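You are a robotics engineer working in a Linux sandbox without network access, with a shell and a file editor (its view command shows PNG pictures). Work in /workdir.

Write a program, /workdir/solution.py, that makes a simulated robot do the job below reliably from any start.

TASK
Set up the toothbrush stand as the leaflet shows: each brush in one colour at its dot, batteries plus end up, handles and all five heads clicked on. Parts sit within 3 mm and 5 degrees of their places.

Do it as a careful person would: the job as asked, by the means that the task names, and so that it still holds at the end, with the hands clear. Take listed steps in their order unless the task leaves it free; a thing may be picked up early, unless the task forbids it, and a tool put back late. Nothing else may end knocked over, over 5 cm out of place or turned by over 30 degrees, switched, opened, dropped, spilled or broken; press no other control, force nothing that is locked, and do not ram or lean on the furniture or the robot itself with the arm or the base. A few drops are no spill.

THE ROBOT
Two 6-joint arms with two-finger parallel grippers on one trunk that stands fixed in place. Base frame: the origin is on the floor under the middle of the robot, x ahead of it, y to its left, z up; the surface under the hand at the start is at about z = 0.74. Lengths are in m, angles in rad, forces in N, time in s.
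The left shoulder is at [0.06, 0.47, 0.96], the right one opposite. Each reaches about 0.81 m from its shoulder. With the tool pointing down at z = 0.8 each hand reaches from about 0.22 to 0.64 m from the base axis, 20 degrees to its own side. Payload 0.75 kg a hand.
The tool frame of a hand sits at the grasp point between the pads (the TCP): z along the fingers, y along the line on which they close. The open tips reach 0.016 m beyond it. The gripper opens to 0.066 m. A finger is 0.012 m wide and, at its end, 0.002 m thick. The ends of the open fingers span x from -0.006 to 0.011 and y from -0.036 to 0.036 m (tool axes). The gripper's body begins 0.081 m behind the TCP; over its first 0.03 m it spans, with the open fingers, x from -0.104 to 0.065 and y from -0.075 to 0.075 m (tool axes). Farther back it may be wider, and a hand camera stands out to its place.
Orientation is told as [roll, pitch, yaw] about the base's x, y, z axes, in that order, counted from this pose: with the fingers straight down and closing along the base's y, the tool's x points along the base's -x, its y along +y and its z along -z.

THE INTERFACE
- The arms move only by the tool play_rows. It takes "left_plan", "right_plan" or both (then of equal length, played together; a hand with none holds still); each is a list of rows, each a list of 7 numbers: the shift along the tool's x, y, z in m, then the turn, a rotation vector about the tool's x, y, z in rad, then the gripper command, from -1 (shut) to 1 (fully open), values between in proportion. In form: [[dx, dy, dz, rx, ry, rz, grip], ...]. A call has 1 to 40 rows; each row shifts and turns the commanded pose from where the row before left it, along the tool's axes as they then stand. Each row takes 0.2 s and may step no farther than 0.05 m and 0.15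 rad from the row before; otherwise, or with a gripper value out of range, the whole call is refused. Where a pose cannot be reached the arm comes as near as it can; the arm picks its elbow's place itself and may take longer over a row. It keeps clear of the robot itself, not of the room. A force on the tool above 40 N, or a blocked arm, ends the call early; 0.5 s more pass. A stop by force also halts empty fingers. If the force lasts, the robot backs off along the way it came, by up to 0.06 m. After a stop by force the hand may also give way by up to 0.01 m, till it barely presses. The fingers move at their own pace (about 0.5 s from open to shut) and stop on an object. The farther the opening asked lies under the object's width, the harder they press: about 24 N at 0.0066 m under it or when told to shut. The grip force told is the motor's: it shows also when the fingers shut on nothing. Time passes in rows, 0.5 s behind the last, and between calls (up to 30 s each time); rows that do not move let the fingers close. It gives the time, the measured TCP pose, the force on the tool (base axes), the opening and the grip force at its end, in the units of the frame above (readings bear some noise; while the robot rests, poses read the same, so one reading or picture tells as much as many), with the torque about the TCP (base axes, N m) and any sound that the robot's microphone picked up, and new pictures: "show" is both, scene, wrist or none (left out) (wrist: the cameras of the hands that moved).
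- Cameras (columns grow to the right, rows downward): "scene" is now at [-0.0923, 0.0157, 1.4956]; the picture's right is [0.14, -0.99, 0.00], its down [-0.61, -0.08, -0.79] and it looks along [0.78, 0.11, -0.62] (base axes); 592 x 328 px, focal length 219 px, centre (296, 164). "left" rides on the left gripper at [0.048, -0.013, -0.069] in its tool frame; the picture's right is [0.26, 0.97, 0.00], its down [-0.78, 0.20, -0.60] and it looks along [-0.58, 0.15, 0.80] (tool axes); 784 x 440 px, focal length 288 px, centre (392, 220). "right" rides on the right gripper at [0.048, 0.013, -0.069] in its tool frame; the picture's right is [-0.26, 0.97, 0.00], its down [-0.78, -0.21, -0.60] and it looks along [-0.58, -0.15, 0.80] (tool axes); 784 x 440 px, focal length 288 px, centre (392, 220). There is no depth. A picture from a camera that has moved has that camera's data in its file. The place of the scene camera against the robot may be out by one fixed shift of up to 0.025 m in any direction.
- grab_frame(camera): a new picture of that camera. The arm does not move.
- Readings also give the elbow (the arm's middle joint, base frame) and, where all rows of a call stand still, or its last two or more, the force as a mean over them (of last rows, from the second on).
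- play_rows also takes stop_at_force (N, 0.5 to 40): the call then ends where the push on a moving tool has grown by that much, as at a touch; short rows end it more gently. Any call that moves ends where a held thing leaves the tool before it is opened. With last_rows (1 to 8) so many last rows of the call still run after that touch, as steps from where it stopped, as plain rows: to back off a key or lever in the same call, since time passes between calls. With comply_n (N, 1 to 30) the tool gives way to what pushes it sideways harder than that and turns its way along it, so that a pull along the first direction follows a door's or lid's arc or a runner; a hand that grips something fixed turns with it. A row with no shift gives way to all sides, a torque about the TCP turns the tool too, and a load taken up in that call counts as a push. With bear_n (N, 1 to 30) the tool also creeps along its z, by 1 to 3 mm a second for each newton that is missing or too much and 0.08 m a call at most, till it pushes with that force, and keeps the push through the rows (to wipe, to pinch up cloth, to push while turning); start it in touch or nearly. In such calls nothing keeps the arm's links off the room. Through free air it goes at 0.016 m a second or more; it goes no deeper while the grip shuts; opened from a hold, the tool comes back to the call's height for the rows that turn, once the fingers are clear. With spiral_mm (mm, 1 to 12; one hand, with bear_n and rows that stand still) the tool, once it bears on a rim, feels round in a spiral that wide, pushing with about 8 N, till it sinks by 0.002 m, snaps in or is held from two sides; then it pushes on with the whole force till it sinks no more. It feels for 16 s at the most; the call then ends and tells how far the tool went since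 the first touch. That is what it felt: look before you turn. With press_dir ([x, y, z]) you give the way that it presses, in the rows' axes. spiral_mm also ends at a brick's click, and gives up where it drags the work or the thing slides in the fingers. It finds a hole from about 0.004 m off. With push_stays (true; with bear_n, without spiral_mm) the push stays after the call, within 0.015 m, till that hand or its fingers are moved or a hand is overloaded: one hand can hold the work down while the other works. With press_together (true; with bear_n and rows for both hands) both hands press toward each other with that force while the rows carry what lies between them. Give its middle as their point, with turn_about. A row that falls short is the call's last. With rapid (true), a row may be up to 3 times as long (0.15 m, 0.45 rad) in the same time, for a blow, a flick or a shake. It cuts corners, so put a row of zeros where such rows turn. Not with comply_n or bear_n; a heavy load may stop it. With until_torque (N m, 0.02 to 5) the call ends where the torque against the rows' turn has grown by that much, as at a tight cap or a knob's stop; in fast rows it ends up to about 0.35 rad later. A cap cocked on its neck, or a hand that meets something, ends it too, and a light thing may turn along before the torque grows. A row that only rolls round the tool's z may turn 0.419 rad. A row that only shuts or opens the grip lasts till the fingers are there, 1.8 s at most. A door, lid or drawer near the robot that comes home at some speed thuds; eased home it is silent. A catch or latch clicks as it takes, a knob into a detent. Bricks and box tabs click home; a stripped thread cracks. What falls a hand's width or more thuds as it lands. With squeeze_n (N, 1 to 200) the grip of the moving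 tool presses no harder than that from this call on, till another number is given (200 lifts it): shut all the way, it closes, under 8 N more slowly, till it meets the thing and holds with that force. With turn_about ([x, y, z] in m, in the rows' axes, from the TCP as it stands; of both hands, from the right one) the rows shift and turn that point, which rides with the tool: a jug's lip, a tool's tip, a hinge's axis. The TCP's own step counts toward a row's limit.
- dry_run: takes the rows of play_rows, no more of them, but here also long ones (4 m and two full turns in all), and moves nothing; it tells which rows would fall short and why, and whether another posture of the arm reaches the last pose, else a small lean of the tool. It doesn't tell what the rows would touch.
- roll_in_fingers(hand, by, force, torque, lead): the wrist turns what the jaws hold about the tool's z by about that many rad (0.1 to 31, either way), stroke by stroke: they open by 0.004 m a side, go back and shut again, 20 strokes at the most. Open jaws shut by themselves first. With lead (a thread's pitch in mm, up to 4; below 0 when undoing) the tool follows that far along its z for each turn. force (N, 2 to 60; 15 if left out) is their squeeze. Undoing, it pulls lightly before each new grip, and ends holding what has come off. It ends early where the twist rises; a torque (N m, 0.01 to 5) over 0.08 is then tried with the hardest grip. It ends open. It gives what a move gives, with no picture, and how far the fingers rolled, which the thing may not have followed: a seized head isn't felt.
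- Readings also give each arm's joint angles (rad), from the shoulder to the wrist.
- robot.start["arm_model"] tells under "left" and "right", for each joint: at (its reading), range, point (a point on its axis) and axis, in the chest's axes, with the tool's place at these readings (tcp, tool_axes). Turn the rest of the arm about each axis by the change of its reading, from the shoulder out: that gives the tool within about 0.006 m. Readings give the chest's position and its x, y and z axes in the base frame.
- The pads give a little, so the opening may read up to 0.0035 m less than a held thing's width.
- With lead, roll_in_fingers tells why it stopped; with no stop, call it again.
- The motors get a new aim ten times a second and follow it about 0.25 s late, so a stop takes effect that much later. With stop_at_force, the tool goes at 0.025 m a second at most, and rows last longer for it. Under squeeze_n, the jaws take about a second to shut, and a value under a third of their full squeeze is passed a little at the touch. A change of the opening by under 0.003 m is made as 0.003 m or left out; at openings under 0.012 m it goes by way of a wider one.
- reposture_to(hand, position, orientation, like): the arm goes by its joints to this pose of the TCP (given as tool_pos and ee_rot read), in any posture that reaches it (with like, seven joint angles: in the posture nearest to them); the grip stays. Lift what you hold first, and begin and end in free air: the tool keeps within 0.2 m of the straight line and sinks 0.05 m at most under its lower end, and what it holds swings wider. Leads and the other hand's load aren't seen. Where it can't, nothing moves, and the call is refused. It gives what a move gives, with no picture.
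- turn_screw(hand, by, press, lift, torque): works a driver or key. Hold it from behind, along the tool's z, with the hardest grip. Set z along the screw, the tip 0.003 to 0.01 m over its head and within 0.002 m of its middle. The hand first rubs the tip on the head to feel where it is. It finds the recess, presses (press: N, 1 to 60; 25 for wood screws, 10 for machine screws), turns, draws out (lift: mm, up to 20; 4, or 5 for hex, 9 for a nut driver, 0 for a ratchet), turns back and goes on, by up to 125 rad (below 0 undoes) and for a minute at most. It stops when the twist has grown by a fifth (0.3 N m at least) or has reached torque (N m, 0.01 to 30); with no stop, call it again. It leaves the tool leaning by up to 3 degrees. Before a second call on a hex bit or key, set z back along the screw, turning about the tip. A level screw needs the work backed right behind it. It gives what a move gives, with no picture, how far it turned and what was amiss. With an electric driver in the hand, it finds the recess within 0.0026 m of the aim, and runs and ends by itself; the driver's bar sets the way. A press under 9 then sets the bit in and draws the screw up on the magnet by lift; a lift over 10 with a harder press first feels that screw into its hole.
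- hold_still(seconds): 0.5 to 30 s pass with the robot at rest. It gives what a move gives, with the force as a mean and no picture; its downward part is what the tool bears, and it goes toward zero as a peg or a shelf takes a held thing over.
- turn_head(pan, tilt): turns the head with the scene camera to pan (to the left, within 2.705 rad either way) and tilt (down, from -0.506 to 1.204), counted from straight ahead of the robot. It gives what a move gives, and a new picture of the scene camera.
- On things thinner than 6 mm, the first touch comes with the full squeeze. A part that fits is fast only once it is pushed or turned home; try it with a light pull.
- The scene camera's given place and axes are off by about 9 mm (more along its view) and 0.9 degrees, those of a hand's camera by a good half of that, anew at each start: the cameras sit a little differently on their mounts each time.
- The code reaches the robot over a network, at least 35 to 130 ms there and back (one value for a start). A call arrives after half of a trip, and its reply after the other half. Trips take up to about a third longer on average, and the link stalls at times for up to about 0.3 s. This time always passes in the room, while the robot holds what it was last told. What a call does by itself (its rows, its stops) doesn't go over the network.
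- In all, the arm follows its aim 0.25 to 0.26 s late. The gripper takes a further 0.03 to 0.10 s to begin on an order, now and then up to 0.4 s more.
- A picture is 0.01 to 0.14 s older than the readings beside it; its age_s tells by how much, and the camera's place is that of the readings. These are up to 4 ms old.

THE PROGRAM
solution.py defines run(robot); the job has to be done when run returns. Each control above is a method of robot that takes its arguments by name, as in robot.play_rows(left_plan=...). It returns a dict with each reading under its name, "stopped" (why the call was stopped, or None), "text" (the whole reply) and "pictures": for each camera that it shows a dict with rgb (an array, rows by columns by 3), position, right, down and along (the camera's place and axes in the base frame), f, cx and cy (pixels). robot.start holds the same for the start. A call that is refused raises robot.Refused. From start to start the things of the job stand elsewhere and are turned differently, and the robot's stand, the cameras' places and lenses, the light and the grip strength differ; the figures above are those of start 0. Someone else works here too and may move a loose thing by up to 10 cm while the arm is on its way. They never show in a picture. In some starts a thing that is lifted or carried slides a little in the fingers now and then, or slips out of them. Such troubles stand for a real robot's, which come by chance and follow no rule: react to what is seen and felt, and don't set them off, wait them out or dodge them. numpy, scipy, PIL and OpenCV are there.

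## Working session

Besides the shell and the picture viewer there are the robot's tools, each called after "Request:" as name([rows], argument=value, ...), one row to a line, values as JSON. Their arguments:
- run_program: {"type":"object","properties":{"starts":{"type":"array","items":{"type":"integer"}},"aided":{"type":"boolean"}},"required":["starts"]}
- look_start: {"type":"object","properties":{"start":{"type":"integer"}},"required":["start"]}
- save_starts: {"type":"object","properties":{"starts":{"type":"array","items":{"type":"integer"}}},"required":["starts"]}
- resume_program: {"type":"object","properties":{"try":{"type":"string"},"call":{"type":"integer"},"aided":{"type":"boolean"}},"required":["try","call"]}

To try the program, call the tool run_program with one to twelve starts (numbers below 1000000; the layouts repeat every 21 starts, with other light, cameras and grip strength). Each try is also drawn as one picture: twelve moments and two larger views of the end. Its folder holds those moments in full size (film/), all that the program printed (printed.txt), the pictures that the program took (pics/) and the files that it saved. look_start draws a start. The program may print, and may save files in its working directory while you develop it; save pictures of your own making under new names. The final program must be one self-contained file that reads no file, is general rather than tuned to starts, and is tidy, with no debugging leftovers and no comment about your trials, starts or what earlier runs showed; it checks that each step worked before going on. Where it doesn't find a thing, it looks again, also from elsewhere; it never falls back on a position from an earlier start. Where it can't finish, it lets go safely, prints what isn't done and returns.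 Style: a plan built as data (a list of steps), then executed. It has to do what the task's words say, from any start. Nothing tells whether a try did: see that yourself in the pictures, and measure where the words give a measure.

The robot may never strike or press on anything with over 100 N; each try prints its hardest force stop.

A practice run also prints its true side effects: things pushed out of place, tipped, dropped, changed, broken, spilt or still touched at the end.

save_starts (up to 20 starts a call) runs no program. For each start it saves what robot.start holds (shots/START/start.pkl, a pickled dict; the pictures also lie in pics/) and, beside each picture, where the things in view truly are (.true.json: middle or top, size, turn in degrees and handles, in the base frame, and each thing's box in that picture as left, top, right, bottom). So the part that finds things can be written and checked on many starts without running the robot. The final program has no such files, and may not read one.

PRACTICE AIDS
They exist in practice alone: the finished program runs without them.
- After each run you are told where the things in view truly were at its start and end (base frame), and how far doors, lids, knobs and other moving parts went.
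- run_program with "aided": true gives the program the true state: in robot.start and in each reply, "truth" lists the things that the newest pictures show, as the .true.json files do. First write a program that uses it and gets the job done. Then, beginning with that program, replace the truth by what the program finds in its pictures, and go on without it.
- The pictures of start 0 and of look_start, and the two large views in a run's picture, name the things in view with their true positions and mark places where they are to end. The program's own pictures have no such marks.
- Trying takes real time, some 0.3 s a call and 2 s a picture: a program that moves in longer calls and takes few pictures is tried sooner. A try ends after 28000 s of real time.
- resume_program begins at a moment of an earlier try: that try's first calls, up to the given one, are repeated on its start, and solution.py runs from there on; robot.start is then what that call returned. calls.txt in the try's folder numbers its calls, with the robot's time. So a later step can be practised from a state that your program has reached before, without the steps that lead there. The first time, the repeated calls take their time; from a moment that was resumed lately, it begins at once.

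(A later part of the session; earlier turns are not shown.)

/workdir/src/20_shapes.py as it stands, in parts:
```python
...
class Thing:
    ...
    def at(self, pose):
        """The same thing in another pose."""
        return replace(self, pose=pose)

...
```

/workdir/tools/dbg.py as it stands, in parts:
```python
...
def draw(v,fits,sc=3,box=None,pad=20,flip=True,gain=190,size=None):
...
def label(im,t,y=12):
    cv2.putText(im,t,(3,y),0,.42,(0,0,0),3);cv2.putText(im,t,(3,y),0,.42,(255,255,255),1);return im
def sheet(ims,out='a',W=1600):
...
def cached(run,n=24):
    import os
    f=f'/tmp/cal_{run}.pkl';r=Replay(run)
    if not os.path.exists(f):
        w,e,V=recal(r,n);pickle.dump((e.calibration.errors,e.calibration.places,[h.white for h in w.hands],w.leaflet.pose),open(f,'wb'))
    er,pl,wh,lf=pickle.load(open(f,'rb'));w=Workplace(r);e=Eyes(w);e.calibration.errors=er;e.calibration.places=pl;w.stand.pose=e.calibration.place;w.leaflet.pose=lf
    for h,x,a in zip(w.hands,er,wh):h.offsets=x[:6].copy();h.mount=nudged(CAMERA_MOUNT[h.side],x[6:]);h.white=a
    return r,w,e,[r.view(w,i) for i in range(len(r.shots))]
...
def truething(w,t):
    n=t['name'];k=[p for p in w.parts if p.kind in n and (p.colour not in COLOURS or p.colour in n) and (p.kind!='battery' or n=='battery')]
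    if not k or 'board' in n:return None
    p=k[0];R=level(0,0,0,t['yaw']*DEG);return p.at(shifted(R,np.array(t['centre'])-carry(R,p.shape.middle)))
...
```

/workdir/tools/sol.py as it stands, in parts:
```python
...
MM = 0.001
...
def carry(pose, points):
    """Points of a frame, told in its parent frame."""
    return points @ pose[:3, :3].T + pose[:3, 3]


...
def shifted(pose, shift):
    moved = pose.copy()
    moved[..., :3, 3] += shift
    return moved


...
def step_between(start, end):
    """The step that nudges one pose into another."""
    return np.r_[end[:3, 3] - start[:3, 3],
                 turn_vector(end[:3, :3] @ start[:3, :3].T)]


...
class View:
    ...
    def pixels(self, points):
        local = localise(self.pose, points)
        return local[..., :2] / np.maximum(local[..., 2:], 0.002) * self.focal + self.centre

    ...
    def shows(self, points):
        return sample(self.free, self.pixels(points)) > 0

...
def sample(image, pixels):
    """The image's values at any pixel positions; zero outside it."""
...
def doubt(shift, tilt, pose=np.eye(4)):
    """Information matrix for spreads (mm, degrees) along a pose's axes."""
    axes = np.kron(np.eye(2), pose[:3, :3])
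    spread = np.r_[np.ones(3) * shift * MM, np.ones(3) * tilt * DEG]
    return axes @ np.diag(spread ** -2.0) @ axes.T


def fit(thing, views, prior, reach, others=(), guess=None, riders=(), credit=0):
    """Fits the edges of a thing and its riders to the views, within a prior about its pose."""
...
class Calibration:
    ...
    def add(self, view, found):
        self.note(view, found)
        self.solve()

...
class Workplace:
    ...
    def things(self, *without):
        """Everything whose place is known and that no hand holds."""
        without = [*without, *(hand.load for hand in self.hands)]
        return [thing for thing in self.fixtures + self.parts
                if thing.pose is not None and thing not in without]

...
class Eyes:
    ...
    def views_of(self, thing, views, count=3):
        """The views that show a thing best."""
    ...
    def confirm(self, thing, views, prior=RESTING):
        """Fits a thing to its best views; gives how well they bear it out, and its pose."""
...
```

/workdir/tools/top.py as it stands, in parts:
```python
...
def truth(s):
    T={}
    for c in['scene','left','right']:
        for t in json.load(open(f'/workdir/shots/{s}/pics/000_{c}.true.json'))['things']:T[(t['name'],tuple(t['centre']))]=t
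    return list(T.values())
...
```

```bash
cd /workdir/tools; cat > a_.py <<'E'
from dbg import *
r,w,e,V=cached('017_start11',20)
N=min(i for _,_,i,*_ in r.extra[1]);V=[v for v,s in zip(V,r.shots) if s[3]<N]
T=list(r.truth.values());st=[t for t in T if 'stand' in t['name']][0];off=np.r_[w.stand.pose[:2,3]-st['centre'][:2],0];print(off,[h.white for h in w.hands],e.calibration.errors*1e3)
ims=[];done=set()
for t in T:
    x=truething(w,t)
    if x and x.kind in('case','handle') and x.name not in done:
        done.add(x.name);[p for p in w.parts if p.name==x.name][0].pose=shifted(x.pose,off)
for p in w.things():
    if p.kind in('case','handle'):
        m,pose=e.confirm(p,V);print(p.name,m,step_between(p.pose,pose)*1e3)
        for v in e.views_of(p,V):
            f=fit(p.at(pose),[v],doubt(2.5,1),5,w.things());ims.append(label(draw(v,f,size=(260,300)),f'{f.match:.2f}'))
sheet(ims)
E
python a_.py 2>&1 | cut -c1-900
```

```text
[-0.  0.  0.] [array([195., 195., 195.]), array([243.59, 233.27, 215.86])] [[ 6.5   1.56  6.46 15.31 38.11 62.85  5.45 -6.79 -1.84 -3.31  7.29  4.38]
 [ 4.94 -0.45  4.32 17.66 -8.41 57.43 -2.71 -0.48 -2.44  0.67 -4.58 -5.  ]]
blue case 0.5350484694975255 [  -3.76   -0.87   -1.76    1.73    2.1  -209.15]
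blue handle 0.45773767072875304 [ -2.71   1.21  -2.58  -5.82  -3.14 -42.72]
pink case 0.41265876262943285 [ -3.6    3.56  -0.93  -1.46   0.18 107.94]
pink handle 0.1723371904885007 [-5.62  0.7  -0.66 -1.79 -4.   48.08]
green case 0.576089312088223 [  -1.75   -0.07   -3.51   -2.54    0.65 -148.3 ]
green handle 0.42428796611988884 [  -4.34    1.55   -1.43   -5.94   -2.2  -100.39]
```

View /workdir/view/a.png

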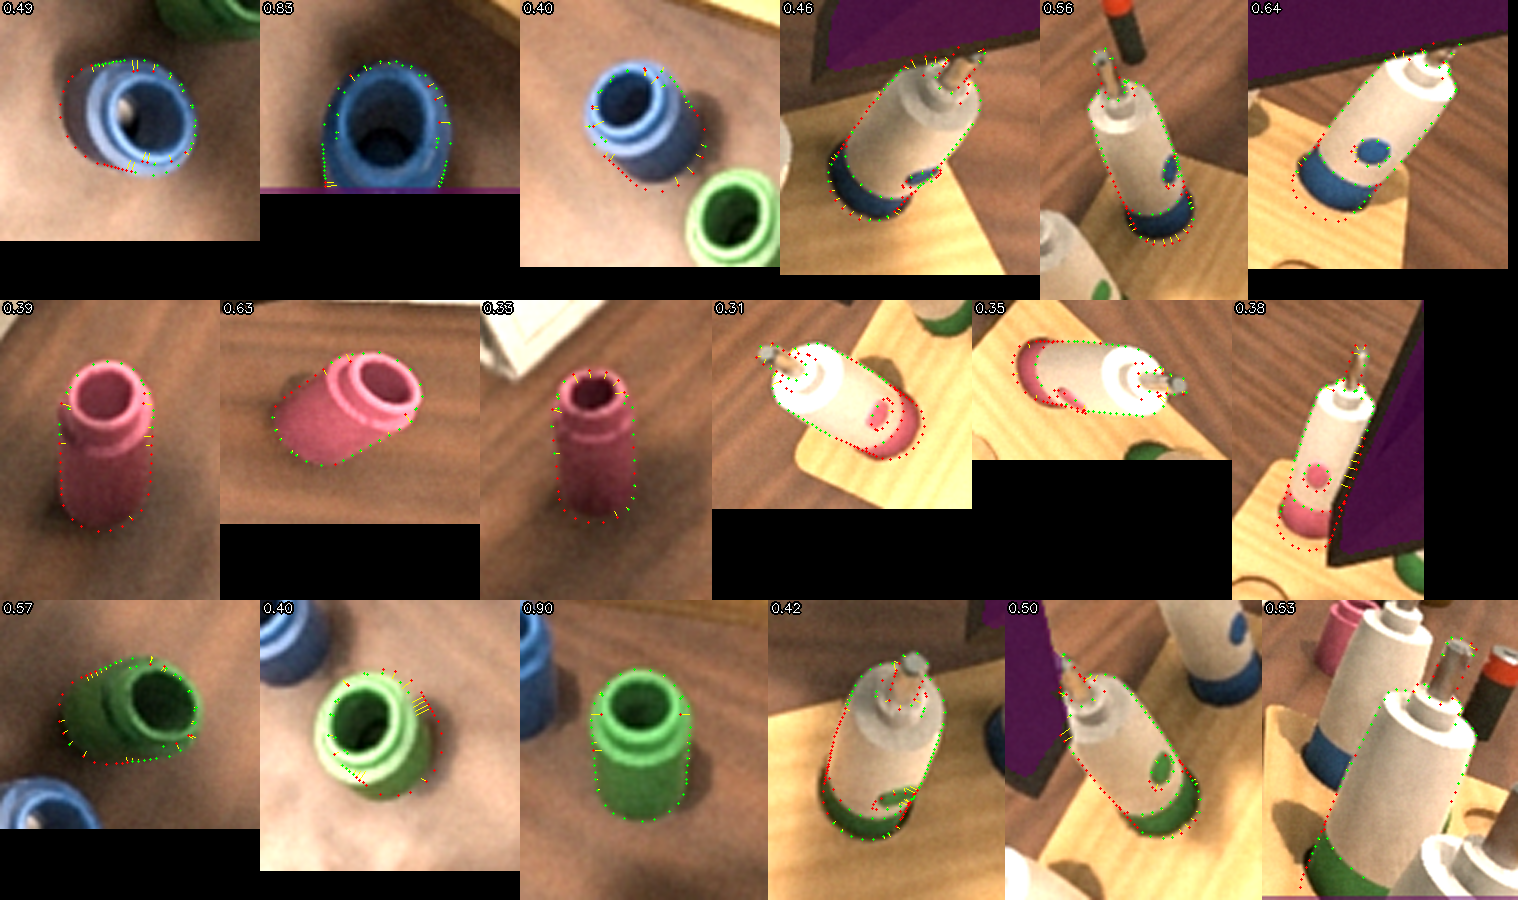

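```bash
cd /workdir/tools; cat > a_.py <<'E'
from dbg import *
r,w,e,V=cached('017_start11',20)
ims=[]
for i in (0,3,6,9,12,16):
    v=V[i];ims.append(cv2.resize(v.raw[::-1,::-1,::-1],None,fx=.66,fy=.66))
sheet(ims)
g=np.array([(x,y,27) for x in range(-185,186,3) for y in range(-39,40,3)])*MM
for v in V[:20]:
    p=carry(w.stand.pose,g);rgb=sample(v.raw,v.pixels(p[v.shows(p)])).astype(float);ok=(rgb.max(1)<250)&(rgb.min(1)>110)
    print(v.hand.side,len(rgb),ok.sum(),np.median(rgb,0),np.median(rgb[ok]/rgb[ok].mean(1,keepdims=True),0))
E
python a_.py 2>&1 | cut -c1-900
```

```text
left 2323 537 [254. 253. 247.] [1.1  1.01 0.89]
left 2364 692 [253. 252. 228.] [1.1  1.01 0.89]
left 2862 399 [254. 254. 237.] [1.1  1.02 0.89]
left 2562 505 [254. 245. 222.] [1.1  1.01 0.89]
left 3294 963 [253. 251. 226.] [1.1  1.02 0.89]
left 3348 474 [254. 253. 235.] [1.11 1.01 0.88]
left 3276 524 [254. 251. 227.] [1.1  1.01 0.89]
left 2658 372 [254. 243. 219.] [1.1  1.01 0.89]
left 2821 327 [254. 254. 235.] [1.1  1.01 0.89]
left 2314 539 [254. 247. 223.] [1.1  1.01 0.88]
right 2660 2411 [230. 220. 204.] [1.06 1.01 0.93]
right 2936 2663 [236. 225. 208.] [1.06 1.01 0.93]
right 3086 2782 [238. 227. 209.] [1.06 1.01 0.93]
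right 2513 1198 [248. 237. 219.] [1.06 1.01 0.92]
right 2162 1833 [237. 226. 208.] [1.06 1.01 0.93]
right 2940 2657 [240. 230. 211.] [1.06 1.01 0.93]
right 3328 984 [253. 245. 226.] [1.07 1.02 0.91]
right 3340 1174 [251. 241. 222.] [1.07 1.01 0.92]
right 3082 440 [254. 254. 252.] [1.08 1.02 0.9 ]
right 3267 1290 [251. 240. 222.] [1.07 1.01 0.92]
```

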